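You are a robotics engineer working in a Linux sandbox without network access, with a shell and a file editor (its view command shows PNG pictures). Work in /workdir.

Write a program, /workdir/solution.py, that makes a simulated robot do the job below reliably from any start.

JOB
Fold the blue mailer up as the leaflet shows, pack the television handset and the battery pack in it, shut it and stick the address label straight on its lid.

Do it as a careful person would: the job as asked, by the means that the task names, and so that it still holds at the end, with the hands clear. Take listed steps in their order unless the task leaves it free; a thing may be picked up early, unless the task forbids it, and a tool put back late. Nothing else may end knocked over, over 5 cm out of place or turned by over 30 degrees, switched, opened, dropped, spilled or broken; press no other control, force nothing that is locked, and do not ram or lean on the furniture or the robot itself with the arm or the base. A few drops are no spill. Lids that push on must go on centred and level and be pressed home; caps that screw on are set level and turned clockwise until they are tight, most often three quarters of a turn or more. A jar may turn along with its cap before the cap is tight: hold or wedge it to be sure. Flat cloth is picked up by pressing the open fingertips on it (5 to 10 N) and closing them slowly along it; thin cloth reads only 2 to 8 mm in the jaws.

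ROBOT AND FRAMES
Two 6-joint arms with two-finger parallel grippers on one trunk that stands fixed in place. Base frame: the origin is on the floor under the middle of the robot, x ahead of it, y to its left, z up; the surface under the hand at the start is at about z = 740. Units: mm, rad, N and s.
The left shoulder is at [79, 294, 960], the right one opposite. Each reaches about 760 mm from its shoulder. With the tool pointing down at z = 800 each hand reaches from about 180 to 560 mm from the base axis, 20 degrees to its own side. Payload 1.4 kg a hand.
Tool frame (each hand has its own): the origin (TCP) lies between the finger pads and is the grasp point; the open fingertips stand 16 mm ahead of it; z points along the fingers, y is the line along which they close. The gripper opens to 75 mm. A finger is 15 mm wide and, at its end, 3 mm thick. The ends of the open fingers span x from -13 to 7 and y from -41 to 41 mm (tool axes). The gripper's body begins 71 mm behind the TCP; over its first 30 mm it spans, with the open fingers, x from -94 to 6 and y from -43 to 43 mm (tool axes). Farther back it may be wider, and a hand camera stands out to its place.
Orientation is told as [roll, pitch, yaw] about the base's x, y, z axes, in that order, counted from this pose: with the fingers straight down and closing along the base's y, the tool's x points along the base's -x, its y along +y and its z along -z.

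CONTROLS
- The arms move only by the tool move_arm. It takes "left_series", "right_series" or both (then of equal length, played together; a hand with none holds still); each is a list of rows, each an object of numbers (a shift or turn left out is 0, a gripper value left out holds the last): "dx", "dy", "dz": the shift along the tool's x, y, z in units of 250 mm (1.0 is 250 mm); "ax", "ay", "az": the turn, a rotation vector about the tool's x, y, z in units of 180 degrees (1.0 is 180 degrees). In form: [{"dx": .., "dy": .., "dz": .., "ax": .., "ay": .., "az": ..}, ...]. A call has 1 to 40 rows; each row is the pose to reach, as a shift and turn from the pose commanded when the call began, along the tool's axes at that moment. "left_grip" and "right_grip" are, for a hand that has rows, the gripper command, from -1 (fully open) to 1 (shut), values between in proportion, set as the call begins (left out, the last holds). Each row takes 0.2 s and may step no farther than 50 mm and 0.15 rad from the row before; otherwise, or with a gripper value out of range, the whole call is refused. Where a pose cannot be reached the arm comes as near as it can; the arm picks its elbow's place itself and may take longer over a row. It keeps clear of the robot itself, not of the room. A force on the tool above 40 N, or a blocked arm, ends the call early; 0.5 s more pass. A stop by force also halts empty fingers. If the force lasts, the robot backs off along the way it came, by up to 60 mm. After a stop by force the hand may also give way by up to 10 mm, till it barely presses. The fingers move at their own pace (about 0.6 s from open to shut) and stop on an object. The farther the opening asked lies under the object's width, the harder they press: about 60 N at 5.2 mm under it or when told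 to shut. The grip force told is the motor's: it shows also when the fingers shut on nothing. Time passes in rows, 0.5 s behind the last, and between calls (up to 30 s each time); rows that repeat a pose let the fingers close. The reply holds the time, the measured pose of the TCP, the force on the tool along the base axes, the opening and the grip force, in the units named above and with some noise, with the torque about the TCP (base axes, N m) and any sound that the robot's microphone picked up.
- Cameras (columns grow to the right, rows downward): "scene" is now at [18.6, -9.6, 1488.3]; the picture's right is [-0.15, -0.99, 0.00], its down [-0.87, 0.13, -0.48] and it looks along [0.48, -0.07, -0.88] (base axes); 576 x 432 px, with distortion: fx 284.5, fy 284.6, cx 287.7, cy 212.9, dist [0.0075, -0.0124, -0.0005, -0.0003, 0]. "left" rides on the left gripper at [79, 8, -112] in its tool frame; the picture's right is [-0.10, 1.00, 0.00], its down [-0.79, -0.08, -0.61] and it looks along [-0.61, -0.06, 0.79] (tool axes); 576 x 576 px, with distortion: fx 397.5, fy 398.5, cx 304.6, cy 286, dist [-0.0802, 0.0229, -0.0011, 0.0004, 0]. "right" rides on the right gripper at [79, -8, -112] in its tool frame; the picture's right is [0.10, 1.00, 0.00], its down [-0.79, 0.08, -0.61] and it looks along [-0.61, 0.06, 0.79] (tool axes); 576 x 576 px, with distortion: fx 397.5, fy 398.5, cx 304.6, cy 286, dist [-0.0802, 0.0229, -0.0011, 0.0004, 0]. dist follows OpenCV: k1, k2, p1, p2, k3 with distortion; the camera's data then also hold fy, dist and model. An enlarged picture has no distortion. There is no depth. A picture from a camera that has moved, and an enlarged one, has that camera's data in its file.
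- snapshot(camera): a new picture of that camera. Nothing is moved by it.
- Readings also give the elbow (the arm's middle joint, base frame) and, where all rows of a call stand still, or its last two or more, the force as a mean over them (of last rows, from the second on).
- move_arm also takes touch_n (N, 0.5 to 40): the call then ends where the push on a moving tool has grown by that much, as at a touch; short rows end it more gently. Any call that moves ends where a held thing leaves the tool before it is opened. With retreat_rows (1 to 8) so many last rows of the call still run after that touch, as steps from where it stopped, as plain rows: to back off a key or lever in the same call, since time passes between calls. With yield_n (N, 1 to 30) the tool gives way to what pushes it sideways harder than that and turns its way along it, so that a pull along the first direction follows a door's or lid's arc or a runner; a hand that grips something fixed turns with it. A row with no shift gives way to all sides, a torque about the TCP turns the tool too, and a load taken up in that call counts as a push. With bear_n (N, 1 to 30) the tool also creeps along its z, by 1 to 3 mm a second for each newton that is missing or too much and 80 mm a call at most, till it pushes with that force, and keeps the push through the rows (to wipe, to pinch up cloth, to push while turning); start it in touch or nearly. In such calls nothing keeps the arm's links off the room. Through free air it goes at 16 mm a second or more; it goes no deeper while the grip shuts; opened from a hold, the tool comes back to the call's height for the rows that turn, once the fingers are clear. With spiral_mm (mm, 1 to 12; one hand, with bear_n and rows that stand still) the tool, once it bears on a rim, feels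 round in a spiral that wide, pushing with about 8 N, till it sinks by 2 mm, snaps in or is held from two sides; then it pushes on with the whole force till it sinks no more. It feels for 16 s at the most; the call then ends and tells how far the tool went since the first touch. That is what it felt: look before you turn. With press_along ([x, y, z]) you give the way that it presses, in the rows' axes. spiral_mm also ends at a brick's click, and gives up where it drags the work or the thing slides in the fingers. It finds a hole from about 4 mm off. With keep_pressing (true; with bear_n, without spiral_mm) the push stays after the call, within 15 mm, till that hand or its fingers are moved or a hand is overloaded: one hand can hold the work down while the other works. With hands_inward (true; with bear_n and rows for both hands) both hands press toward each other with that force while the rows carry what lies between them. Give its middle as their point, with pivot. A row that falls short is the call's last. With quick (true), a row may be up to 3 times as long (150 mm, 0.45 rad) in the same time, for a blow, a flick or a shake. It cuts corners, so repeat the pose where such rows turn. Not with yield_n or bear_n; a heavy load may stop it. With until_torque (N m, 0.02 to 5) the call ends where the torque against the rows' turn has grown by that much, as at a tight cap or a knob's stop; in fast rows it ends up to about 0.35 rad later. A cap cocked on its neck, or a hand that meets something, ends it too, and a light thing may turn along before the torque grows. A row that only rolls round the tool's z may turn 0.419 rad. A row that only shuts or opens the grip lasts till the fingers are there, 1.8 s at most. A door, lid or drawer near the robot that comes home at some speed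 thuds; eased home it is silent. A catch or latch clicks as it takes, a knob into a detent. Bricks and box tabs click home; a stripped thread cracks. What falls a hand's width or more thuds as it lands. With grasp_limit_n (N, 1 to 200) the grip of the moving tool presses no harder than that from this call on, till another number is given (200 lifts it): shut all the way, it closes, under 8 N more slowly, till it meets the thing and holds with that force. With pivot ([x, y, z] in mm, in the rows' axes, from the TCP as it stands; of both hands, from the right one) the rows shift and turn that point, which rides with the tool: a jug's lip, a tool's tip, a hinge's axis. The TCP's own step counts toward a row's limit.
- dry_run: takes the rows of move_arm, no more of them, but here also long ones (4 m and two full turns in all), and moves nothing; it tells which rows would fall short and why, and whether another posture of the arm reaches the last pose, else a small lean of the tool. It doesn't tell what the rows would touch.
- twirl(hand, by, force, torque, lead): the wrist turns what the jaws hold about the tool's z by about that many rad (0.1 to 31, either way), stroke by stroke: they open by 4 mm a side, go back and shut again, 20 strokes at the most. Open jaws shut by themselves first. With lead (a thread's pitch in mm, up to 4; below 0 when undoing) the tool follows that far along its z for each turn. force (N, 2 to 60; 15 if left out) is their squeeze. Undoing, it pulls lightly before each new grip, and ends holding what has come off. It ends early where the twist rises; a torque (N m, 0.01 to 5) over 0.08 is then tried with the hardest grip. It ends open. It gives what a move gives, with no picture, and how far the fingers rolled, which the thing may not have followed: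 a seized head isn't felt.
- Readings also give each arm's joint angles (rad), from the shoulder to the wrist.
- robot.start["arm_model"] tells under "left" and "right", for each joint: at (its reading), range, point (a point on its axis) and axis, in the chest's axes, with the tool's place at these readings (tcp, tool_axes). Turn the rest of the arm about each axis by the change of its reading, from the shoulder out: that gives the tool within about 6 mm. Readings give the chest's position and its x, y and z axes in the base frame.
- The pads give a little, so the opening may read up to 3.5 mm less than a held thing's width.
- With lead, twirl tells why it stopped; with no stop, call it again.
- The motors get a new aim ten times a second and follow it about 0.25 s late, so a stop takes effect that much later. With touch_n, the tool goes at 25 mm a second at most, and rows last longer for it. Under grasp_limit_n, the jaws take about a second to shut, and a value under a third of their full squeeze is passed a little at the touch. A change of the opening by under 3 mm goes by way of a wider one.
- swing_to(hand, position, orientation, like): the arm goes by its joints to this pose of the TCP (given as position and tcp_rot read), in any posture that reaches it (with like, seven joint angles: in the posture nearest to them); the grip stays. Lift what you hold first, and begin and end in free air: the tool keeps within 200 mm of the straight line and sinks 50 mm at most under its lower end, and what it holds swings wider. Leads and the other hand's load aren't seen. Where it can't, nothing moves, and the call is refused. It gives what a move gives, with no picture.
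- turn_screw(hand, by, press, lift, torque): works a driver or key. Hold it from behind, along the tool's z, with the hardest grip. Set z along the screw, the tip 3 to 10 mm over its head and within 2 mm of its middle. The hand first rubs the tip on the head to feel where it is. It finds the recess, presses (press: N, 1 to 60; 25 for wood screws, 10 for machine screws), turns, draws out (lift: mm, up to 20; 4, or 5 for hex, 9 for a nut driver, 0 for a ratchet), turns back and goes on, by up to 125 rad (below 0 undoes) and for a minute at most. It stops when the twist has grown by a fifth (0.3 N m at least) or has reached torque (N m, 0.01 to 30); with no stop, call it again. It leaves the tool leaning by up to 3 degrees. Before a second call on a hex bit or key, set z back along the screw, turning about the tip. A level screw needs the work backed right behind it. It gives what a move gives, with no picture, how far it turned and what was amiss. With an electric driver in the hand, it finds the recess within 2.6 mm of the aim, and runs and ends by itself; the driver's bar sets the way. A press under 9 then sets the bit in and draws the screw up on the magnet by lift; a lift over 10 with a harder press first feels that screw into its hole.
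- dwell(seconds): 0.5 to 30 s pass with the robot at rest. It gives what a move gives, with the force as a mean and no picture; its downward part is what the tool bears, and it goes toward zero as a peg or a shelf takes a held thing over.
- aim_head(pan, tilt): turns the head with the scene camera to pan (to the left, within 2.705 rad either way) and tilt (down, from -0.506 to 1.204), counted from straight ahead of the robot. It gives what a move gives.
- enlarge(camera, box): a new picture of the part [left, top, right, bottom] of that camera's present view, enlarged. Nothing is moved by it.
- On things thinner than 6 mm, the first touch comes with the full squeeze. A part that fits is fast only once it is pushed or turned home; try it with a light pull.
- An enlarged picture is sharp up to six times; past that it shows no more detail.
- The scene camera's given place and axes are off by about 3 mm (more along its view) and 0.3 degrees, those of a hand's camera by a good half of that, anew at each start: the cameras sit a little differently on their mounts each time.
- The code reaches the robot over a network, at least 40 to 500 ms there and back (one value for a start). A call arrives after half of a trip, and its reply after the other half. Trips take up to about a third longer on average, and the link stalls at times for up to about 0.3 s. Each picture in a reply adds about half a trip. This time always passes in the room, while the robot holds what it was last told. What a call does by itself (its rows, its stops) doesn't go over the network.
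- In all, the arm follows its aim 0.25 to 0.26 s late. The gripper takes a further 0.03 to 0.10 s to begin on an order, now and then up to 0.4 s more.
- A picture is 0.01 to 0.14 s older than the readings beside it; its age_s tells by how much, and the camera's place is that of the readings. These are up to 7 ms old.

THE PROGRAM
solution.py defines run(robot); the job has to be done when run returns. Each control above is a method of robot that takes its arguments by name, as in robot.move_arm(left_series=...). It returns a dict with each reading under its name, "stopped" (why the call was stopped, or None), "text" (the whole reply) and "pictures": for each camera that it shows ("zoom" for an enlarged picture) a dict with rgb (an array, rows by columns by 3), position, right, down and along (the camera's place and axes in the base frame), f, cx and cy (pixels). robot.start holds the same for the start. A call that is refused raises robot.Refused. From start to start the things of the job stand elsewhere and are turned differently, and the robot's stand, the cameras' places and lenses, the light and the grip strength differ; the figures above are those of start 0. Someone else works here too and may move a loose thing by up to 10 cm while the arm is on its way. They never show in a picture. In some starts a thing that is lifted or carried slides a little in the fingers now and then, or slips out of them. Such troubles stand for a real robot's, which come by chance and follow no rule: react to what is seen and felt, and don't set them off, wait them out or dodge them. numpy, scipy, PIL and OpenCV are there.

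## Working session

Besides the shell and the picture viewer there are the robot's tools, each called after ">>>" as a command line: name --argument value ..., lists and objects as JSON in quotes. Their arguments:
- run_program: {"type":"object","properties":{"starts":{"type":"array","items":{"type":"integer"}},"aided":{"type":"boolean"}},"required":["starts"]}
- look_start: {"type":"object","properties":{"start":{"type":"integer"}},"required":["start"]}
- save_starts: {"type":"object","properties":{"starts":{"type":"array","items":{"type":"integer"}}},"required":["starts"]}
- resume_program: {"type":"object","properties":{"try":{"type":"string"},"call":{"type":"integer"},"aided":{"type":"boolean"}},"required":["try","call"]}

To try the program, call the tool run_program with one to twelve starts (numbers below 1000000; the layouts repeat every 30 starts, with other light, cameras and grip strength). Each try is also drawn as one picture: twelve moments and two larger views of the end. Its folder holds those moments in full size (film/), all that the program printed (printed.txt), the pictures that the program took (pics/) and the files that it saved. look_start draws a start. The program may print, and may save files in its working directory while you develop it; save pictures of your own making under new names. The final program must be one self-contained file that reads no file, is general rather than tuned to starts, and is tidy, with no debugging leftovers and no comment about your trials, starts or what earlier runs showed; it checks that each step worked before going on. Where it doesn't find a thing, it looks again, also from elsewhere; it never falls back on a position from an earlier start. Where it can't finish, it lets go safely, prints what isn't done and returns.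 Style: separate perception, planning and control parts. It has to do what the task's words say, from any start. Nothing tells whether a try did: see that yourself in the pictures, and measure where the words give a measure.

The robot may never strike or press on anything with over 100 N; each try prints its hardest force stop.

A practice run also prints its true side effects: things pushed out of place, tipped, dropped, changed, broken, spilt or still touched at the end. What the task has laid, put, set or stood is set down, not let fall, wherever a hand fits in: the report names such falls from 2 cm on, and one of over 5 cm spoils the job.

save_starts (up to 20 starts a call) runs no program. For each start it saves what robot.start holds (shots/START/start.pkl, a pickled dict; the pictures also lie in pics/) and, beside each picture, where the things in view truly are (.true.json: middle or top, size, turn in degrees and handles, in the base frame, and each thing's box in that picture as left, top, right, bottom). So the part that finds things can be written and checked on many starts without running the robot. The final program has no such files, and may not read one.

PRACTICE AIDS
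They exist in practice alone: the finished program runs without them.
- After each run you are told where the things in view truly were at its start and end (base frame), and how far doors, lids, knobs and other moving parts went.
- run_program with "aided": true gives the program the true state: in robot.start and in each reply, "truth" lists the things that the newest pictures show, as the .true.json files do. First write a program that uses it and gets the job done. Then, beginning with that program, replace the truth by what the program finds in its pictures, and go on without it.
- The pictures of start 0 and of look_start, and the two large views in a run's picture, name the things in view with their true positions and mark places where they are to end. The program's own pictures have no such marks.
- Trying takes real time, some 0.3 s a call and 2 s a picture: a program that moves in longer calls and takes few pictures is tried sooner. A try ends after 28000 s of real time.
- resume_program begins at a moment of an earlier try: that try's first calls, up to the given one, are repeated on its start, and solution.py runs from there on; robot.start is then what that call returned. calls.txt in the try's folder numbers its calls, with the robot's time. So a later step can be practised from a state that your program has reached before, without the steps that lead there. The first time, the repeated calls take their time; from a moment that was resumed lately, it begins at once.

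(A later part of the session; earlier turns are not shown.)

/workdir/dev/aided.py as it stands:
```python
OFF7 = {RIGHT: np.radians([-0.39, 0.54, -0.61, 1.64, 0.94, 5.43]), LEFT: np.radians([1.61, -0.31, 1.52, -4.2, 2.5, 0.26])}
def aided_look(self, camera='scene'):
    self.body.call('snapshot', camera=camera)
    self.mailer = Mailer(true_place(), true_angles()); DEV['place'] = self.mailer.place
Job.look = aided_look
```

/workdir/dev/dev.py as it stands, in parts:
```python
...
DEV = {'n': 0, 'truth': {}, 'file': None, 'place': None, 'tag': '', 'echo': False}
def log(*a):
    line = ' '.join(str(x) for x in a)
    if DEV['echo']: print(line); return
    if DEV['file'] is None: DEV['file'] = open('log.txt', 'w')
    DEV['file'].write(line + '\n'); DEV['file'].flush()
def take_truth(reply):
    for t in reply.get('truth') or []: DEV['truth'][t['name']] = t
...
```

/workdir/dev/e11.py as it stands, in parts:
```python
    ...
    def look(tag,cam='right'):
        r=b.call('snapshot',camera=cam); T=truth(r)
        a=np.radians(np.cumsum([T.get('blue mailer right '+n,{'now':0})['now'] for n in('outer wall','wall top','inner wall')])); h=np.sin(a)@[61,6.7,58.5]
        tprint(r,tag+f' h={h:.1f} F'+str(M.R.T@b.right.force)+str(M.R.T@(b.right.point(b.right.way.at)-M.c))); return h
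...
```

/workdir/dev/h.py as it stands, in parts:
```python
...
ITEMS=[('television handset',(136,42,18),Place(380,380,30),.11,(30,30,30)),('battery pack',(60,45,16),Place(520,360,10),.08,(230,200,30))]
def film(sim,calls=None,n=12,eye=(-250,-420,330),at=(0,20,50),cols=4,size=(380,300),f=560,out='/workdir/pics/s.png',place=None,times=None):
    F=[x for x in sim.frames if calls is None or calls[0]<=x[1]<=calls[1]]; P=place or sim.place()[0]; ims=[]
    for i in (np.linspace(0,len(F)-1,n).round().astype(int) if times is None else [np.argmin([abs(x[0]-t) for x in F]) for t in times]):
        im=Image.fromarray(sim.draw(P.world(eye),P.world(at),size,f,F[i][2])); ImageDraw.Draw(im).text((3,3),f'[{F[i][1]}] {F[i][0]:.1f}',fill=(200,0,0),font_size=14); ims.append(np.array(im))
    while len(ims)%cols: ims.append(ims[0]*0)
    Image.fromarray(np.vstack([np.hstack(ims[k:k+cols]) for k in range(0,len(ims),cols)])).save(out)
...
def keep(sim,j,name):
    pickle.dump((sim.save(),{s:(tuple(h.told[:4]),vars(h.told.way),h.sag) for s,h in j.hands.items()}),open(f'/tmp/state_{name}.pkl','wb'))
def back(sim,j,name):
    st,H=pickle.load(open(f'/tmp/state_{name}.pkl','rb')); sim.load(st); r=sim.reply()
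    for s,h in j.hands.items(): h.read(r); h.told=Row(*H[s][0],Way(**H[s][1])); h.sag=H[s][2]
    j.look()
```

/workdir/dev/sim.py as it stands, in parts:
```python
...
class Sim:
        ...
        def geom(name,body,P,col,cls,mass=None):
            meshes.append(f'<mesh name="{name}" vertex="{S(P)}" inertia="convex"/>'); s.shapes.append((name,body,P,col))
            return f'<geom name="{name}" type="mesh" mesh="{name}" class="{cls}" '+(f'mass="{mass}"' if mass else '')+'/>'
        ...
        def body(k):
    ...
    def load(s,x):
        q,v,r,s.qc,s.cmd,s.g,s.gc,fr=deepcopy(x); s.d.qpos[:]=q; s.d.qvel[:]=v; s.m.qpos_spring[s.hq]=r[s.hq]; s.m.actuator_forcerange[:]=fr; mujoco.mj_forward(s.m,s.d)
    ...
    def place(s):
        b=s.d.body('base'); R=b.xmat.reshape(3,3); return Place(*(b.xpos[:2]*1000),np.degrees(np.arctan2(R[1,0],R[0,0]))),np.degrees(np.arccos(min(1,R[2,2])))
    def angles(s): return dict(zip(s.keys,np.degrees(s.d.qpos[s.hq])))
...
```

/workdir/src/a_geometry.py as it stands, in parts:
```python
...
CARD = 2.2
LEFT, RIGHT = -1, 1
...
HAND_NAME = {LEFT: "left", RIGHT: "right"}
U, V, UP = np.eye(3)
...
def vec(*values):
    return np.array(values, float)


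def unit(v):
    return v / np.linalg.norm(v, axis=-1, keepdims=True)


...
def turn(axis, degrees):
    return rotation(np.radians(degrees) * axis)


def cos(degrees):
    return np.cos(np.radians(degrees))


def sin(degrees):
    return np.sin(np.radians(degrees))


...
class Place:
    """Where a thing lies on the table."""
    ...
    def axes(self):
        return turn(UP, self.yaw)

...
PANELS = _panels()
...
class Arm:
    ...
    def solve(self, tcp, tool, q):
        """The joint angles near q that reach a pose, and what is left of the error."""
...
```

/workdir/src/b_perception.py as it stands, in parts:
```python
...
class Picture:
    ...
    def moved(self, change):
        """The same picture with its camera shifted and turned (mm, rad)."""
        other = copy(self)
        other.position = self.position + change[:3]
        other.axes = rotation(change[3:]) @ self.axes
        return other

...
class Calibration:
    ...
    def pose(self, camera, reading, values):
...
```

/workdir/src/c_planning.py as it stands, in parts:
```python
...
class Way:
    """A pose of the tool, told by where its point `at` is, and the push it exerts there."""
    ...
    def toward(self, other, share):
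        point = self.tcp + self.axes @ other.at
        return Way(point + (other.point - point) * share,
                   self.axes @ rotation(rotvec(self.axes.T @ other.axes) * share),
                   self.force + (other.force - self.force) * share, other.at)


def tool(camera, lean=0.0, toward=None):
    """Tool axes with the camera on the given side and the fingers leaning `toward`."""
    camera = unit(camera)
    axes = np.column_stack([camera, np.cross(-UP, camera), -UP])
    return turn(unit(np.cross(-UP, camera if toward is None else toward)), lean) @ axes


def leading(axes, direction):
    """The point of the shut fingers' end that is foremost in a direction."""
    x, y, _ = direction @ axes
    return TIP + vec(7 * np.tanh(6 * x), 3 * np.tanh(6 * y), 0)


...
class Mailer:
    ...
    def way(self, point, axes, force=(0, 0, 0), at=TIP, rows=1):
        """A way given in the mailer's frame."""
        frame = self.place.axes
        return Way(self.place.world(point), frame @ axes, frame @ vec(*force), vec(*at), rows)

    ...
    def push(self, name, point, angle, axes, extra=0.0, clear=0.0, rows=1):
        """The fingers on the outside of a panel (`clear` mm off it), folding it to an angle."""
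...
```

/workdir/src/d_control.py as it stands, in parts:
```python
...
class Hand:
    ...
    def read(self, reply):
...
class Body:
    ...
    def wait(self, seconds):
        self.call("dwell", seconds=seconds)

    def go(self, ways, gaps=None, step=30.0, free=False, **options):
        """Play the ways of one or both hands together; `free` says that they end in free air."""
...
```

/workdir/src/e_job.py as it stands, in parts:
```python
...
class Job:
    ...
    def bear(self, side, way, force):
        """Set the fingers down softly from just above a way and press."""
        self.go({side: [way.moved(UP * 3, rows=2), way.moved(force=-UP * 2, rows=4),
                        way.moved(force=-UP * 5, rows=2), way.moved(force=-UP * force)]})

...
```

```bash
cd /workdir && cat > /tmp/t1.py <<'E'
exec(open('/workdir/dev/h.py').read())
sim=Sim(Place(320,30,-90),ITEMS); sim.rec=True
j=Job(sim); back(sim,j,'a'); m=j.mailer
H=m.way((50,160,CARD),tool(-V,25,unit(V-U)))
T=lambda t,f=0:turn(V,-t)@tool(-V,f,V)
B=T(58,5); at=leading(B,-UP)
H2=m.way((10,-15,CARD),tool(U,33,V))
j.go({RIGHT:[H.moved(UP*40),H2.moved(UP*40),H2.moved(UP*12)],LEFT:[m.way((-156,170,25),T(30,15)),m.way((-150,168,14),B,at=at),m.way((-146,168,4),B,at=at,rows=2)]},free=True); j.bear(RIGHT,H2,18)
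j.go({LEFT:[m.way((-135,168,1),B,at=at,rows=2),m.way((-112,168,1),B,U,at=at)]},step=8); j.look(); m=j.mailer
def P(a,u,r,t,fu=0,w=0,**k):
    W=m.push('back',(u,r+54),a,T(t,5),**k); W.force=W.force+m.place.axes@U*fu; W.point=W.point+m.place.axes@(turn(U,a)@UP*w); return W
j.go({LEFT:[P(15,-110,114,58,1,12),P(35,-108,112,60,1,18),P(55,-106,110,62,1,24)]},step=20); j.look(); j.body.wait(2)
j.go({LEFT:[P(35,-108,112,60,0,12,clear=1),P(15,-110,110,60,clear=1)]},step=20); j.look(); m=j.mailer
keep(sim,j,'b')
j.go({LEFT:[P(12,-98,90,60,clear=1),P(12,-80,74,60,clear=1)]},step=10); j.look()
j.go({LEFT:[P(30,-78,73,60),P(45,-78,72,62),P(60,-78,70,62),P(80,-78,68,60),P(95,-78,66,55)]},step=15); j.look()
j.go({LEFT:[P(110,-76,64,50),P(122,-76,62,45)]},step=12); j.look()
j.go({RIGHT:[H2.moved(UP*5),H2.moved(m.place.axes@vec(60,-40,12)),H2.moved(m.place.axes@vec(200,-50,40))]}); j.look()
j.go({LEFT:[P(132,-76,60,40),P(143,-76,60,35)]},step=12)
j.body.wait(10)
j.go({LEFT:[m.push('back',(-76,r+54),a,T(t),clear=3) for a,r,t in((125,56,45),(110,56,50),(95,56,55),(80,56,55))]+[m.way((-180,90,70),T(50))]},step=12)
film(sim,None,16,eye=(-250,-350,330),at=(-20,50,50))
E
time python3 /tmp/t1.py
```

```text
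[1] aided_look<back box(320,30,-90,t0) Lw=15
[2] <module> t=5 |r[  9 -17  14] F[-2  0  2] g-0 |l[-144  172    9] F[ 0 -3  3] g-0 box(317,28,-91,t0) Lw=15
         R.f-0>lid:17
[3] bear<<module> t=8 |r[  9 -16   4] F[-2 -1 21] g-0 box(317,28,-91,t0) Lw=15
         R.f+0>base0:10
[4] <module> t=10 |l[-111  170    4] F[-5 10 -3] g-0 box(317,28,-91,t0) Lw=26
         L.f-0>wingL:5 L.f-1>wingL:4 R.f+0>base0:13
[5] aided_look<<module> box(317,28,-91,t0) Lw=26
[6] <module> t=13 |l[-111  103   94] F[-4  9 -5] g-0 box(317,28,-91,t0) B=54 L=10 Lw=36
         L.f-0>wingL:4 L.f-1>wingL:3 R.f+0>base0:10
[7] aided_look<<module> box(317,28,-91,t0) B=54 L=10 Lw=36
[8] <module> t=15 box(317,28,-91,t0) B=54 L=10 Lw=36
         L.f-0>wingL:4 R.f+0>base0:18
[9] <module> t=17 |l[-115  168   23] F[ 3 -8  2] g-0 box(317,28,-91,t0) B=22 L=-2 Lw=16
         L.f-0>wingL:4 L.f-1>wingL:2 R.f+0>base0:18
[10] aided_look<<module> box(317,28,-91,t0) B=22 L=-2 Lw=16
[11] <module> t=19 |l[-87 134  11] F[-5  8 -3] g-0 box(317,28,-91,t0) B=21 L=-3 Lw=28
         L.f-3>wingL:4 R.f+0>base0:18
[12] aided_look<<module> box(317,28,-91,t0) B=21 L=-3 Lw=28
[13] <module> t=22 |l[-90  72  57] F[-5 15 -6] g-0 box(314,28,-90,t0) B=77 L=-24 Lw=49
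         L.body>wingL:7 L.f+0>back:14 L.f-0>wingL:8 L.f-1>wingL:2 L.f-2>wingL:5 L.f-3>wingL:2 R.f+0>base0:26 R.wrist2>plate:4
[14] aided_look<<module> box(314,28,-90,t0) B=77 L=-24 Lw=49
[15] <module> t=24 |l[-89  74  58] F[-7 17  3] g-0 box(314,28,-89,t0) B=79 L=-25 Lw=67
         L.body>wingL:7 L.f+0>back:13 R.f+0>base0:23 R.wrist2>plate:2
[16] aided_look<<module> box(314,28,-89,t0) B=79 L=-25 Lw=67
[17] <module> t=27 |r[176 -47  57] F[-13   2   2] g-0 |l[-82  -9  46] F[-1  1  3] g-0 box(258,-41,-66,t0) B=36 Lw=33
         L.body>wingL:6 L.f+0>back:38 L.f-0>back:20,wingL:15,back_earL:3 L.f-3>wingL:0 R.f+0>base0:21 R.f-0>back:4 R.wrist2>plate:250
[18] aided_look<<module> box(258,-41,-66,t0) B=36 Lw=33
[19] <module> t=28 |l[-138   86   20] F[ 3  6 -3] g-0 box(252,-56,-62,t6) B=36 Lw=33
         L.body>wingL:0 R.wrist2>plate:10
[20] <module> t=38 box(251,-57,-61,t6) B=36 Lw=32
         L.body>wingL:1 R.wrist2>plate:10
[21] <module> t=43 |l[-165  241   71] F[ 0 -9  2] g-0 box(251,-57,-61,t0) B=36 Lw=33
         L.body>wingL:0 R.wrist2>plate:10
real	0m16.954s
user	0m16.724s
sys	0m0.212s
```

View /workdir/pics/s.png

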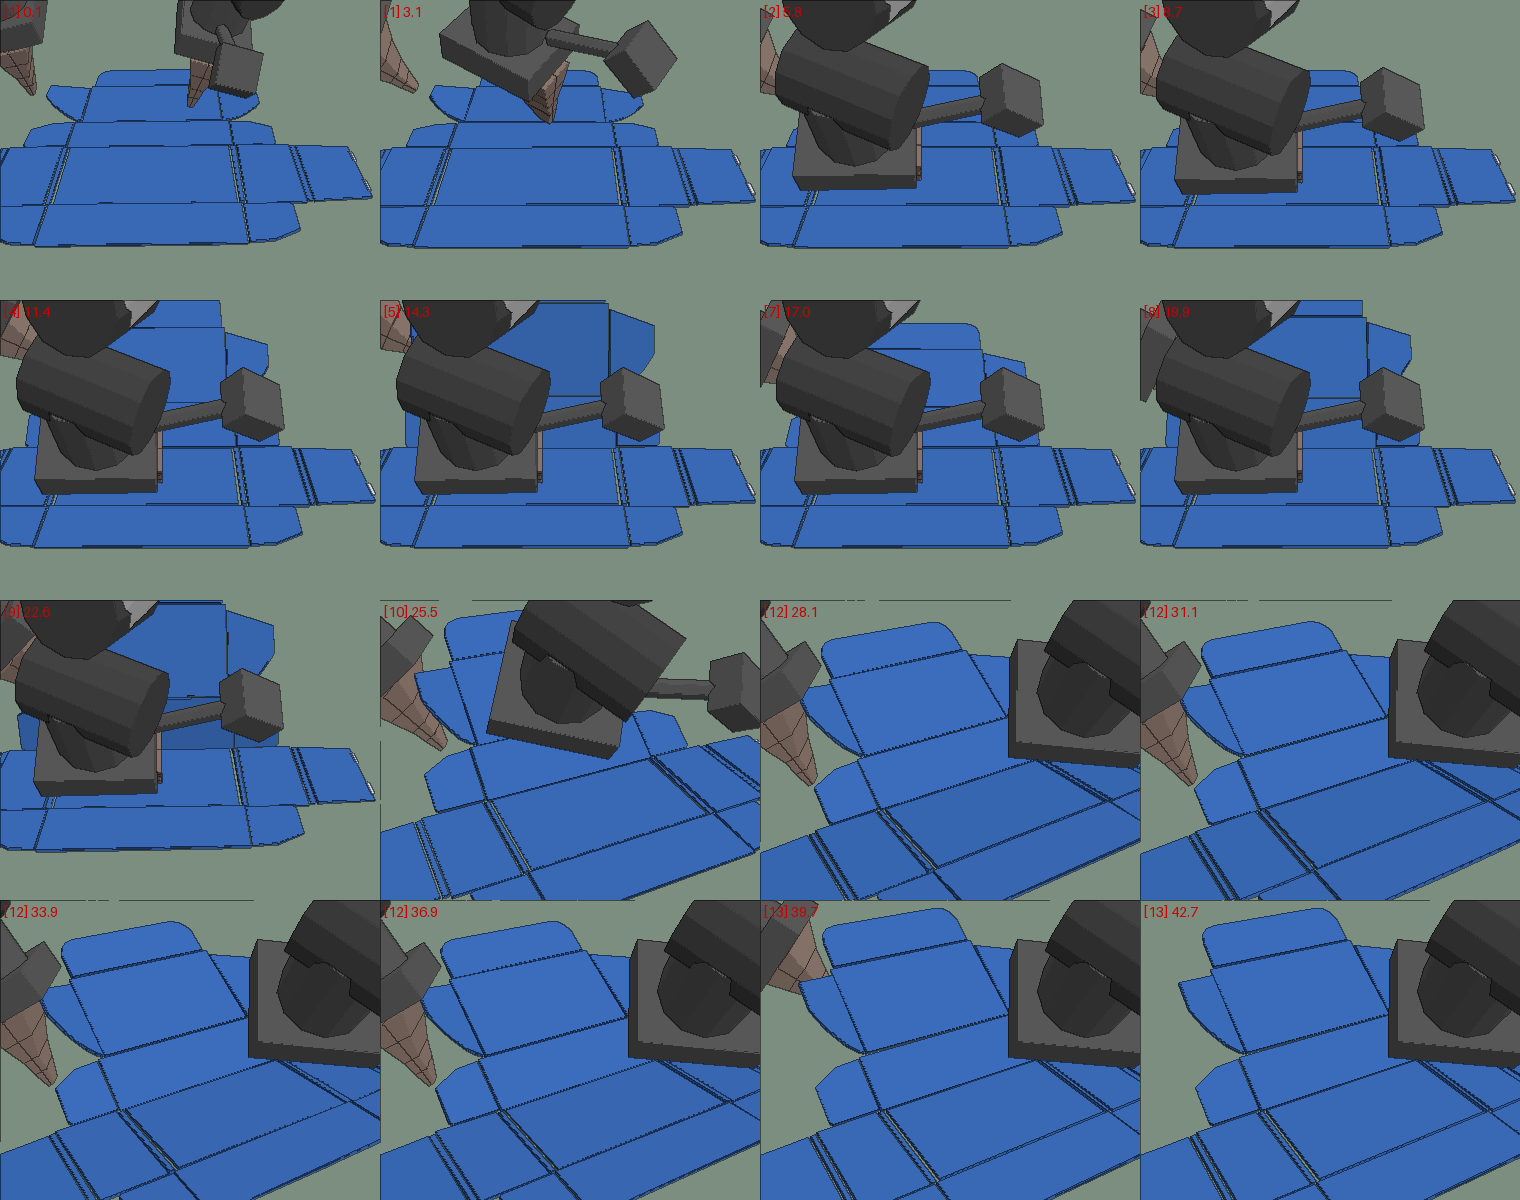

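```bash
cd /workdir && cat > dev/clear.py <<'E'
"""clearances of a hand pose in my model (design aid)"""
def pose_sim(sim,place,angles):
    sim.d.qpos[sim.hq]=np.radians([angles.get(k,0) for k in sim.keys]); a=sim.m.joint('box').qposadr[0]
    sim.d.qpos[a:a+3]=place.origin/1000; sim.d.qpos[a+3:a+7]=np.roll(Rotation.from_matrix(place.axes).as_quat(),1)
def put(sim,side,way,gap=0,q0=None):
    h=HAND_NAME[side]; A=sim.arms[h]; q,e=A.solve(way.tcp,way.axes,A.home if q0 is None else q0)
    if e>1:
        q=A.home
        H=Way(*A.pose(q),at=np.zeros(3))
        for s_ in(.25,.5,.75,1): w=H.toward(way,s_); q,e=A.solve(w.tcp,w.axes,q)
    sim.d.qpos[sim.jq[h]]=q
    for f in(1,-1): sim.d.qpos[sim.m.joint(f'{h}f{f}').qposadr[0]]=gap/2000
    return q,e,np.degrees(np.minimum(q-A.low,A.high-q))
def gaps_of(sim,side,skip=(),other=True,lim=40):
    m,d=sim.m,sim.d; mujoco.mj_kinematics(m,d); h=HAND_NAME[side]; out={}
    if not hasattr(sim,'gn'): sim.gn=[m.geom(i).name for i in range(m.ngeom)]
    for i,a in enumerate(sim.gn):
        if not a.startswith(h) or 'link1' in a: continue
        for k,b in enumerate(sim.gn):
            if b.startswith(h) or 'tab' in b or 'link1' in b or (not other and b.startswith(('left','right'))): continue
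            pa=a.split('_')[1]
            if any(pa.replace('+','').replace('-','') in s[0].split(',') and b.startswith(s[1]) for s in skip): continue
            if b!='table' and np.linalg.norm(d.geom_xpos[i]-d.geom_xpos[k])>m.geom_rbound[i]+m.geom_rbound[k]+lim/1000: continue
            x=mujoco.mj_geomDistance(m,d,i,k,lim/1000,None)*1000
            if x<lim-.1: key=(pa.replace('+','').replace('-',''),b); out[key]=min(out.get(key,99),x)
    return out
def report(sim,side,way,gap=0,skip=(),n=5,tag='',other=True):
    q,e,mar=put(sim,side,way,gap); g=gaps_of(sim,side,skip,other)
    print(tag,HAND_NAME[side][0],'REACH %.0f'%e if e>1 else '','jm%d=%.0f'%(mar.argmin()+1,mar.min()),' '.join(f'{a}>{b}:{x:.0f}' for (a,b),x in sorted(g.items(),key=lambda t:t[1])[:n]))
def search(sim,side,fway,grid,gap=0,skip=(),n=5,other=False,soft={'f0':8,'f1':5,'f2':2}):
    import itertools; res=[]
    for p in itertools.product(*grid):
        q,e,mar=put(sim,side,fway(*p),gap)
        if e>1 or mar.min()<6: continue
        g={k:x+soft.get(k[0],0) for k,x in gaps_of(sim,side,skip,other).items()}; k=min(g,key=g.get) if g else None
        res.append((round(g[k]) if g else 40,p,k,round(mar.min())))
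    res.sort(key=lambda r:-r[0]); print('  ',len(res),'ok;',' | '.join(f'{p} {c} {k and k[0]+">"+k[1]} jm{jm}' for c,p,k,jm in res[:n])); return res
E
cat >> dev/h.py <<'E'
exec(open('/workdir/dev/clear.py').read())
E
cat > /tmp/t2.py <<'E'
exec(open('/workdir/dev/h.py').read())
P=Place(320,30,-90); sim=Sim(P,[])
A0=dict.fromkeys(PANELS,0.)
R=lambda roll,lean:turn(U,-roll)@tool(-V,lean,U)
for a in(27,45,60,90,120,140):
    A={**A0,'back':a,('wing',LEFT):20,('back ear',LEFT):10}; pose_sim(sim,P,A); m=Mailer(P,A); print(a)
    for u in(-88,-75):
        search(sim,LEFT,lambda roll,lean:m.push('back',(u,108),a,R(roll,lean)),(range(-50,60,10),range(20,81,10)),skip=[('f0','back'),('f0,f1','lid'),('f0,f1,f2','back_ear'),('f0,f1,f2','wing')],n=4)
E
time python3 /tmp/t2.py
```

```text
27
   63 ok; (-30, 20) 16 f1>back jm46 | (-30, 30) 16 f1>back jm44 | (-20, 20) 16 f1>back jm58 | (-40, 20) 14 f1>back jm35
   65 ok; (-30, 20) 14 f1>back jm47 | (-10, 20) 13 f3>wingL jm65 | (-50, 20) 5 f1>base2 jm29 | (-40, 20) 5 f1>base0 jm37
45
   65 ok; (-50, 20) 16 f1>back jm26 | (-40, 20) 16 f1>back jm35 | (-40, 30) 13 f3>wingL jm34 | (40, 70) 13 f3>back_earL jm13
   65 ok; (-50, 20) 14 f1>back jm27 | (-40, 30) 12 f1>back jm35 | (-40, 40) 8 f3>wingL jm36 | (40, 60) 4 f1>back jm11
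60
   66 ok; (-50, 20) 16 f1>back jm25 | (40, 70) 14 f1>back jm16 | (30, 70) 13 f1>back jm17 | (40, 60) 13 f1>back jm10
   68 ok; (-50, 30) 11 f1>back jm25 | (40, 50) 7 f1>back jm6 | (40, 60) 6 f1>back jm13 | (50, 70) 6 f1>back jm8
90
   69 ok; (30, 20) 15 f1>back jm9 | (40, 70) 15 f1>back jm17 | (50, 70) 15 f1>back jm10 | (10, 70) 14 f1>back jm18
   71 ok; (20, 30) 12 f1>back jm30 | (40, 40) 12 f1>back jm7 | (30, 40) 11 f1>back jm22 | (20, 40) 10 f1>back jm36
120
   73 ok; (30, 20) 17 f1>back jm17 | (30, 30) 17 f1>back jm22 | (40, 30) 17 f1>back jm8 | (40, 40) 17 f1>back jm14
   73 ok; (30, 20) 17 f1>back jm17 | (20, 20) 16 f1>back jm30 | (30, 30) 16 f1>back jm23 | (10, 20) 15 f1>back jm44
140
   75 ok; (30, 20) 19 f1>back jm22 | (40, 20) 19 f1>back jm8 | (20, 20) 18 f1>back jm35 | (30, 30) 18 f1>back jm27
   75 ok; (20, 20) 18 f1>back jm35 | (30, 20) 18 f1>back jm22 | (30, 30) 17 f1>back jm28 | (10, 30) 16 f1>back jm54
real	0m15.784s
user	0m15.603s
sys	0m0.207s
```

```bash
cd /workdir && cat > /tmp/t2.py <<'E'
exec(open('/workdir/dev/h.py').read())
P=Place(320,30,-90); sim=Sim(P,[])
A0=dict.fromkeys(PANELS,0.)
R=lambda roll,lean:turn(U,-roll)@tool(-V,lean,U)
for a,e,w in((27,35,35),(40,30,30),(60,20,20),(90,10,20),(120,10,20),(140,10,20)):
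    A={**A0,'back':a,('wing',LEFT):w,('back ear',LEFT):e}; pose_sim(sim,P,A); m=Mailer(P,A); print(a)
    for u in(-90,-78):
        search(sim,LEFT,lambda roll,lean:m.push('back',(u,108),a,R(roll,lean)),(range(-10,60,10),range(30,76,5)),skip=[('f0','back'),('f0','lid')],n=4)
E
time python3 /tmp/t2.py
```

```text
27
   52 ok; (40, 70) 9 f1>back_earL jm10 | (30, 65) 8 f1>back_earL jm22 | (30, 75) 8 f1>back_earL jm13 | (20, 70) 7 f1>back_earL jm18
   53 ok; (40, 65) 4 f1>back jm11 | (40, 70) 4 f1>back jm15 | (40, 75) 4 f1>back jm12 | (0, 70) 3 f1>back_earL jm18
40
   53 ok; (40, 60) 10 f1>back_earL jm6 | (30, 65) 9 f1>back_earL jm22 | (30, 70) 9 f1>back_earL jm17 | (40, 65) 9 f1>back_earL jm9
   54 ok; (50, 75) 5 f1>back jm7 | (20, 70) 4 body>wingL jm17 | (30, 70) 4 f1>back jm17 | (30, 75) 4 f1>back jm12
60
   55 ok; (40, 55) 10 f1>back_earL jm7 | (30, 50) 9 f1>wingL jm19 | (30, 55) 9 f1>back_earL jm22 | (30, 60) 9 f1>back_earL jm24
   57 ok; (40, 55) 6 f1>back jm9 | (40, 65) 6 f1>back jm16 | (40, 70) 6 f1>back jm16 | (50, 70) 6 f1>back jm6
90
   60 ok; (30, 30) 13 f0>wingL jm15 | (30, 35) 13 f0>wingL jm17 | (30, 40) 13 f0>wingL jm20 | (40, 45) 13 f1>back_earL jm9
   62 ok; (30, 30) 12 f1>wingL jm15 | (30, 35) 11 f1>wingL jm18 | (30, 40) 11 f1>back jm21 | (40, 45) 11 f1>back jm10
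120
   66 ok; (40, 30) 17 f0>wingL jm8 | (40, 35) 17 f1>back_earL jm11 | (30, 30) 16 f0>wingL jm22 | (30, 35) 16 f1>back_earL jm25
   66 ok; (30, 30) 16 f1>back jm23 | (40, 35) 16 f1>back jm12 | (20, 30) 15 f1>back jm36 | (40, 40) 15 f1>back jm15
140
   68 ok; (20, 30) 17 f0>wingL jm40 | (10, 30) 16 f0>wingL jm53 | (10, 35) 16 f1>back_earL jm52 | (20, 40) 16 f1>back_earL jm45
   68 ok; (20, 30) 17 f1>back jm41 | (30, 30) 17 f1>back jm28 | (10, 30) 16 f1>back jm54 | (20, 35) 16 f1>back jm44
real	0m16.505s
user	0m16.545s
sys	0m0.116s
```

```bash
cd /workdir && sed -i "s/'tab' in b or/('tab' in b and b!='table') or/" dev/clear.py && python3 /tmp/t2.py
```

```text
27
   52 ok; (0, 70) 5 f1>back_earL jm18 | (10, 60) 5 f1>wingL jm28 | (0, 55) 3 f3>wingL jm33 | (-10, 65) 2 f2>wingL jm23
   53 ok; (0, 70) 3 f1>back_earL jm18 | (-10, 70) 1 f2>back_earL jm19 | (-10, 75) 1 body>table jm14 | (-10, 65) 0 f3>wingL jm24
40
   53 ok; (10, 65) 7 f1>back_earL jm23 | (-10, 65) 5 f1>back_earL jm23 | (0, 75) 5 f1>wingL jm13 | (-10, 60) 2 f2>lid jm29
   54 ok; (0, 70) 2 f2>wingL jm18 | (-10, 70) 0 body>back_earL jm19 | (-10, 75) 0 body>back_earL jm14 | (0, 75) 0 f3>wingL jm13
60
   55 ok; (30, 50) 9 f1>wingL jm19 | (30, 40) 8 f3>wingL jm14 | (30, 45) 8 f1>wingL jm17 | (10, 70) 7 f1>back_earL jm18
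   57 ok; (30, 50) 5 f1>back jm21 | (10, 75) 4 f1>back_earL jm13 | (20, 65) 4 f1>back jm22 | (30, 55) 4 body>table jm24
90
   60 ok; (30, 30) 13 f0>wingL jm15 | (30, 35) 13 f0>wingL jm17 | (30, 40) 13 f0>wingL jm20 | (20, 50) 11 f1>back_earL jm36
   62 ok; (30, 30) 12 f1>wingL jm15 | (30, 35) 11 f1>wingL jm18 | (30, 40) 11 f1>back jm21 | (20, 35) 10 f1>wingL jm33
120
   66 ok; (40, 30) 17 f0>wingL jm8 | (30, 30) 16 f0>wingL jm22 | (30, 35) 16 f1>back_earL jm25 | (20, 30) 15 f0>wingL jm35
   66 ok; (30, 30) 16 f1>back jm23 | (20, 30) 15 f1>back jm36 | (30, 40) 14 f1>back jm28 | (20, 40) 13 f1>back jm42
140
   68 ok; (20, 30) 17 f0>wingL jm40 | (10, 30) 16 f0>wingL jm53 | (10, 35) 16 f1>back_earL jm52 | (20, 40) 16 f1>back_earL jm45
   68 ok; (20, 30) 17 f1>back jm41 | (30, 30) 17 f1>back jm28 | (10, 30) 16 f1>back jm54 | (20, 35) 16 f1>back jm44
```

```bash
cd /workdir && cat > /tmp/t2.py <<'E'
exec(open('/workdir/dev/h.py').read())
A0=dict.fromkeys(PANELS,0.)
D=lambda a:vec(cos(a),sin(a),0)
for P in(Place(310,0,-90),Place(310,80,-90)):
  sim=Sim(P,[])
  for a in(115,125):
    A={**A0,'back':a}; pose_sim(sim,P,A); m=Mailer(P,A); print(a)
    search(sim,RIGHT,lambda u,v,c,lean,d:m.way((u,v,CARD),tool(D(c),lean,D(d))),((40,),(-25,),range(-90,61,30),range(20,61,10),range(90,181,15)),skip=[('f0,f1,f2','base'),('f0,f1,f2','table')],n=6)
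E
time python3 /tmp/t2.py
```

```text
115
   195 ok; (40, -25, 0, 30, 135) 10 wrist2>plate jm34 | (40, -25, 0, 20, 90) 8 f0>front jm56 | (40, -25, 0, 50, 150) 5 f1>front jm15 | (40, -25, -90, 50, 120) 1 wrist2>plate jm16 | (40, -25, 30, 30, 150) 1 cam>wingR jm29 | (40, -25, -30, 50, 135) 0 f3>lid jm17
125
   195 ok; (40, -25, 30, 50, 165) -1 body>wingR jm16 | (40, -25, 30, 40, 150) -3 wrist2>plate jm20 | (40, -25, 30, 50, 150) -3 wrist>plate jm13 | (40, -25, 30, 20, 90) -6 stick>flap jm52 | (40, -25, 60, 60, 180) -6 body>wingR jm17 | (40, -25, 0, 40, 135) -7 wrist2>plate jm24
115
   209 ok; (40, -25, 60, 50, 180) 7 body>wingR jm29 | (40, -25, 0, 50, 150) 5 f1>front jm31 | (40, -25, 30, 40, 150) 2 wrist2>plate jm37 | (40, -25, 30, 50, 165) 2 f2>front jm29 | (40, -25, 0, 30, 120) 1 wrist2>plate jm57 | (40, -25, -90, 50, 120) 0 motor>flap jm33
125
   209 ok; (40, -25, 30, 40, 150) 2 wrist2>plate jm37 | (40, -25, 30, 50, 165) -1 body>wingR jm29 | (40, -25, 0, 40, 135) -3 wrist2>plate jm42 | (40, -25, 30, 50, 150) -3 wrist>plate jm29 | (40, -25, 30, 30, 135) -5 wrist2>plate jm49 | (40, -25, 0, 30, 105) -6 wrist2>plate jm64
real	0m11.944s
user	0m11.987s
sys	0m0.156s
```

```bash
cd /workdir && cat > /tmp/t2.py <<'E'
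exec(open('/workdir/dev/h.py').read())
A0=dict.fromkeys(PANELS,0.)
D=lambda a:vec(cos(a),sin(a),0)
sk=[('f0,f1,f2','base'),('f0,f1,f2','table'),('f0,f1','front')]
for P in(Place(370,30,-90),Place(400,30,-90)):
  sim=Sim(P,[])
  A={**A0,'back':141,'lid':3}; pose_sim(sim,P,A); m=Mailer(P,A)
  for u in(10,40):
    search(sim,RIGHT,lambda u,v,c,lean,d:m.way((u,v,CARD),tool(D(c+d),lean,D(d))),((u,),(-30,),(-180,-135,-110,-90,-70,90),range(45,66,5),range(90,181,15)),skip=sk,n=5)
for P in(Place(310,0,-90),Place(310,80,-90)):
  sim=Sim(P,[])
  A={**A0,'back':100,'lid':3}; pose_sim(sim,P,A); m=Mailer(P,A)
  search(sim,RIGHT,lambda u,v,c,lean,d:m.way((u,v,CARD),tool(D(c),lean,D(d))),((0,),(-25,),(-30,-15,0,15),range(0,41,10),range(90,181,30)),skip=sk,n=6)
E
time python3 /tmp/t2.py
```

```text
   171 ok; (10, -30, -90, 50, 90) 0 wrist2>plate jm42 | (10, -30, -90, 50, 105) -8 wrist>plate jm50 | (10, -30, -90, 45, 90) -9 motor>flap jm47 | (10, -30, -110, 50, 120) -10 body>flap jm41 | (10, -30, -90, 45, 105) -10 body>lid jm53
   155 ok; (40, -30, -90, 50, 90) 0 wrist2>flap jm43 | (40, -30, -70, 45, 105) -6 body>lid jm43 | (40, -30, -70, 45, 90) -7 body>lid jm47 | (40, -30, -90, 45, 90) -9 motor>flap jm48 | (40, -30, -90, 50, 105) -9 wrist>plate jm43
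   170 ok; (10, -30, -90, 50, 90) 0 wrist2>flap jm44 | (10, -30, -90, 55, 90) 0 f3>lid jm39 | (10, -30, -90, 60, 90) -1 wrist>plate jm35 | (10, -30, -110, 55, 120) -2 body>flap jm39 | (10, -30, -90, 50, 105) -2 body>flap jm53
   164 ok; (40, -30, -90, 55, 90) 7 wrist>plate jm40 | (40, -30, -90, 50, 90) 0 body>flap jm45 | (40, -30, -90, 50, 105) -2 body>flap jm46 | (40, -30, -110, 55, 120) -3 wrist>plate jm33 | (40, -30, -90, 60, 90) -4 wrist>plate jm36
   80 ok; (0, -25, 0, 30, 150) 29 f2>front jm42 | (0, -25, 0, 20, 120) 26 wrist2>plate jm57 | (0, -25, 0, 10, 90) 24 wrist2>flap jm57 | (0, -25, -15, 20, 90) 22 body>lid jm64 | (0, -25, 0, 20, 150) 22 wrist2>flap jm53 | (0, -25, 15, 20, 150) 21 cam>wingR jm51
   80 ok; (0, -25, 0, 20, 120) 29 wrist2>plate jm66 | (0, -25, 0, 30, 150) 29 f2>front jm60 | (0, -25, 0, 10, 90) 25 wrist2>flap jm43 | (0, -25, 0, 20, 150) 24 wrist2>flap jm71 | (0, -25, 0, 20, 90) 23 wrist2>plate jm51 | (0, -25, -15, 20, 90) 22 body>lid jm50
real	0m16.713s
user	0m16.589s
sys	0m0.181s
```

```bash
cd /workdir && cat > /tmp/t2.py <<'E'
exec(open('/workdir/dev/h.py').read())
A0=dict.fromkeys(PANELS,0.)
D=lambda a:vec(cos(a),sin(a),0)
sk=[('f0,f1,f2','base'),('f0,f1,f2','table'),('f0,f1,f2','front')]
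R=lambda roll,lean:turn(U,-roll)@tool(-V,lean,U)
for P in(Place(385,0,-90),Place(385,80,-90)):
  sim=Sim(P,[])
  A={**A0,'back':124,'lid':3}; pose_sim(sim,P,A); m=Mailer(P,A)
  search(sim,RIGHT,lambda u,v,c,lean,d:m.way((u,v,CARD),tool(D(c),lean,D(d))),((5,),(-30,),(-15,0,15,30),range(30,51,5),range(90,151,15)),skip=sk,n=6)
  for a,u,ro,le in((50,-91,15,58),(60,-89,25,52),(90,-84,22,42),(120,-80,20,35),(140,-78,15,30)):
    A={**A0,'back':a,('wing',LEFT):20,('back ear',LEFT):15}; pose_sim(sim,P,A); m=Mailer(P,A); report(sim,LEFT,m.push('back',(u,108),a,R(ro,le)),skip=[('f0','back')],other=False,tag=a,n=3)
E
time python3 /tmp/t2.py
```

```text
   100 ok; (5, -30, 0, 45, 90) 23 body>front jm49 | (5, -30, 15, 40, 90) 18 body>table jm53 | (5, -30, 0, 35, 90) 17 wrist2>flap jm58 | (5, -30, -15, 50, 90) 16 body>front jm44 | (5, -30, 0, 50, 135) 12 body>lid jm33 | (5, -30, 15, 45, 105) 12 wrist>plate jm48
50 l  jm5=29 body>wingL:-2 f2>wingL:0 f1>back_earL:1
60 l  jm4=11 f0>wingL:2 f1>back_earL:3 f1>wingL:3
90 l  jm4=19 f0>lid:3 f0>wingL:4 f1>back:6
120 l  jm4=27 f0>lid:0 f3>wingL:0 f0>wingL:8
140 l  jm4=36 f0>lid:7 f0>wingL:10 f1>back:11
   100 ok; (5, -30, 0, 40, 90) 30 body>lid jm52 | (5, -30, 15, 40, 105) 25 cam>wingR jm58 | (5, -30, 0, 45, 90) 23 body>front jm47 | (5, -30, 0, 45, 105) 23 body>front jm54 | (5, -30, 0, 35, 90) 18 wrist2>flap jm57 | (5, -30, 15, 50, 135) 18 wrist>plate jm49
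50 l  jm4=12 body>wingL:-2 f0>wingL:0 f1>back_earL:1
60 l REACH 36 jm4=0 f2>back_earL:0 body>table:15 f0>table:22
90 l  jm4=10 f2>wingL:0 f3>wingL:0 f0>lid:3
120 l  jm4=21 f3>lid:0 f0>lid:6 f0>wingL:8
140 l  jm4=32 f0>lid:7 f0>wingL:10 f1>back:11
real	0m4.830s
user	0m4.560s
sys	0m0.259s
```

```bash
cd /workdir && cat >> dev/dev.py <<'E'
def enc(x, memo):
    t = type(x)
    if t.__name__ in ('Thing',): return ('@thing', x.name)
    if isinstance(x, tuple) and hasattr(x, '_fields'): return ('@nt', t.__name__, [enc(v, memo) for v in x])
    if t in (list, tuple): return t(enc(v, memo) for v in x)
    if t is dict: return ('@dict', [(enc(k, memo), enc(v, memo)) for k, v in x.items()])
    if globals().get(t.__name__) is t and hasattr(x, '__dict__'):
        if id(x) in memo: return ('@ref', id(x))
        memo[id(x)] = 1
        return ('@obj', t.__name__, id(x), {k: enc(v, memo) for k, v in vars(x).items() if k not in ('robot', 'go') and not (t.__name__ == 'Picture' and k in ('rgb', 'blue', 'green', 'light'))})
    return x
def dec(x, memo):
    if type(x) is tuple and x and isinstance(x[0], str):
        if x[0] == '@thing': return [t for t in (HANDSET, BATTERY, LABEL, FEEDER) if t.name == x[1]][0]
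        if x[0] == '@nt': return globals()[x[1]](*[dec(v, memo) for v in x[2]])
        if x[0] == '@dict': return {dec(k, memo): dec(v, memo) for k, v in x[1]}
        if x[0] == '@ref': return memo[x[1]]
        if x[0] == '@obj':
            o = memo[x[2]] = object.__new__(globals()[x[1]]); o.__dict__.update({k: dec(v, memo) for k, v in x[3].items()}); return o
    if type(x) in (list, tuple): return type(x)(dec(v, memo) for v in x)
    return x
def checkpoint(job, name):
    if type(job.body.robot).__name__ == 'Sim': return
    job.body.wait(0.5); job.body.sounds = ''
    pickle.dump((enc(job, {}), DEV['n'], DEV['truth']), open(f'ck_{name}.pkl', 'wb')); log(f"=== checkpoint {name} at call {DEV['n']}"); print('ck', name, DEV['n'])
def restore(robot, run, name):
    import glob
    x, DEV['n'], DEV['truth'] = pickle.load(open(glob.glob(f'/workdir/runs/{run}*/ck_{name}.pkl')[0], 'rb'))
    job = dec(x, {}); job.body.robot = robot; job.go = job.body.go; DEV['place'] = job.mailer.place; take_truth(robot.start)
    for h in job.hands.values():
        before = h.read_tcp; h.read(robot.start); log('restored', h.name, h.read_tcp - before)
    return job
E
cat runs/022_start9/calls.txt | head -8; cat runs/022_start9/log.txt | tail -22
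```

```text
1 2.5 s move_arm
2 2.6 s snapshot
3 3.5 s enlarge
4 3.7 s enlarge
5 3.9 s snapshot
6 4.1 s snapshot
7 7.8 s move_arm
8 7.9 s snapshot
placed Place(x=np.float64(274.931811825731), y=np.float64(-176.9221096894099), yaw=np.float64(-111.48500399102949)) Place(x=277.0, y=-177.0, yaw=-111.0)
[18] calibrate<run t=23 |r[-14  60 107] F[ 3 -1  0] g75 |l[-293  -47  108] F[-2 -5  0] g75 box(277,-177,-111,t0)
[19] hand<calibrate box(277,-177,-111,t0)
[20] hand<calibrate box(277,-177,-111,t0)
[21] calibrate<run t=29 |r[-24  36 120] F[-2  4  0] g75 |l[-268  -59  123] F[-1  3  0] g75 box(277,-177,-111,t0)
[22] hand<calibrate box(277,-177,-111,t0)
[23] hand<calibrate box(277,-177,-111,t0)
[24] calibrate<run t=32 |r[-39 -11 111] F[0 2 0] g75 |l[-225  -85  110] F[-1  2  0] g75 box(277,-177,-111,t0)
[25] hand<calibrate box(277,-177,-111,t0)
[26] hand<calibrate box(277,-177,-111,t0)
[27] calibrate<run t=35 |r[-19 -36 120] F[-2  2  0] g75 |l[-222 -114  123] F[-2 -1 -1] g75 box(277,-177,-111,t0)
[28] hand<calibrate box(277,-177,-111,t0)
[29] hand<calibrate box(277,-177,-111,t0)
[30] park<calibrate t=37 |r[146  39 244] F[ 0 -2 -3] g75 |l[-466 -202  245] F[ 3 -4 -3] g75 box(277,-177,-111,t0)
[31] scene<calibrate box(277,-177,-111,t0)
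calibration {0: 1, 1: 4, -1: 4} [-0.3  0.1  0.6 -0.8  0.1  0.2  1.1 -0.4  0.6 -1.4  1.8  0.8] [-0.6 -1.7  1.8  0.6 -0.6  1.2  1.6  0.2  1.3 -0.9  0.6  0.1 -0.5  0.1 -0.2 -0.2  0.1  0.2] rms [0.6 0.6 0.5 0.5 0.6 1.5 0.3 0.4 0.7 0.8 0.7 0.4 0.7 0.5 0.4 0.3] [array([ 275. , -177.6, -111.6]), array([ 274.8, -177.6, -111.6])]
placed Place(x=np.float64(274.831969474868), y=np.float64(-177.59168502618925), yaw=np.float64(-111.63521037926756)) Place(x=277.0, y=-177.0, yaw=-111.0)
[32] run<run t=42 |r[251  24 247] F[-2 -1  0] g0 |l[-534 -284  245] F[-1  0  0] g0 box(277,-177,-111,t0)
[33] scene<run box(277,-177,-111,t0)
[34] hand<run box(277,-177,-111,t0)
[35] hand<run box(277,-177,-111,t0)
real time 75
```

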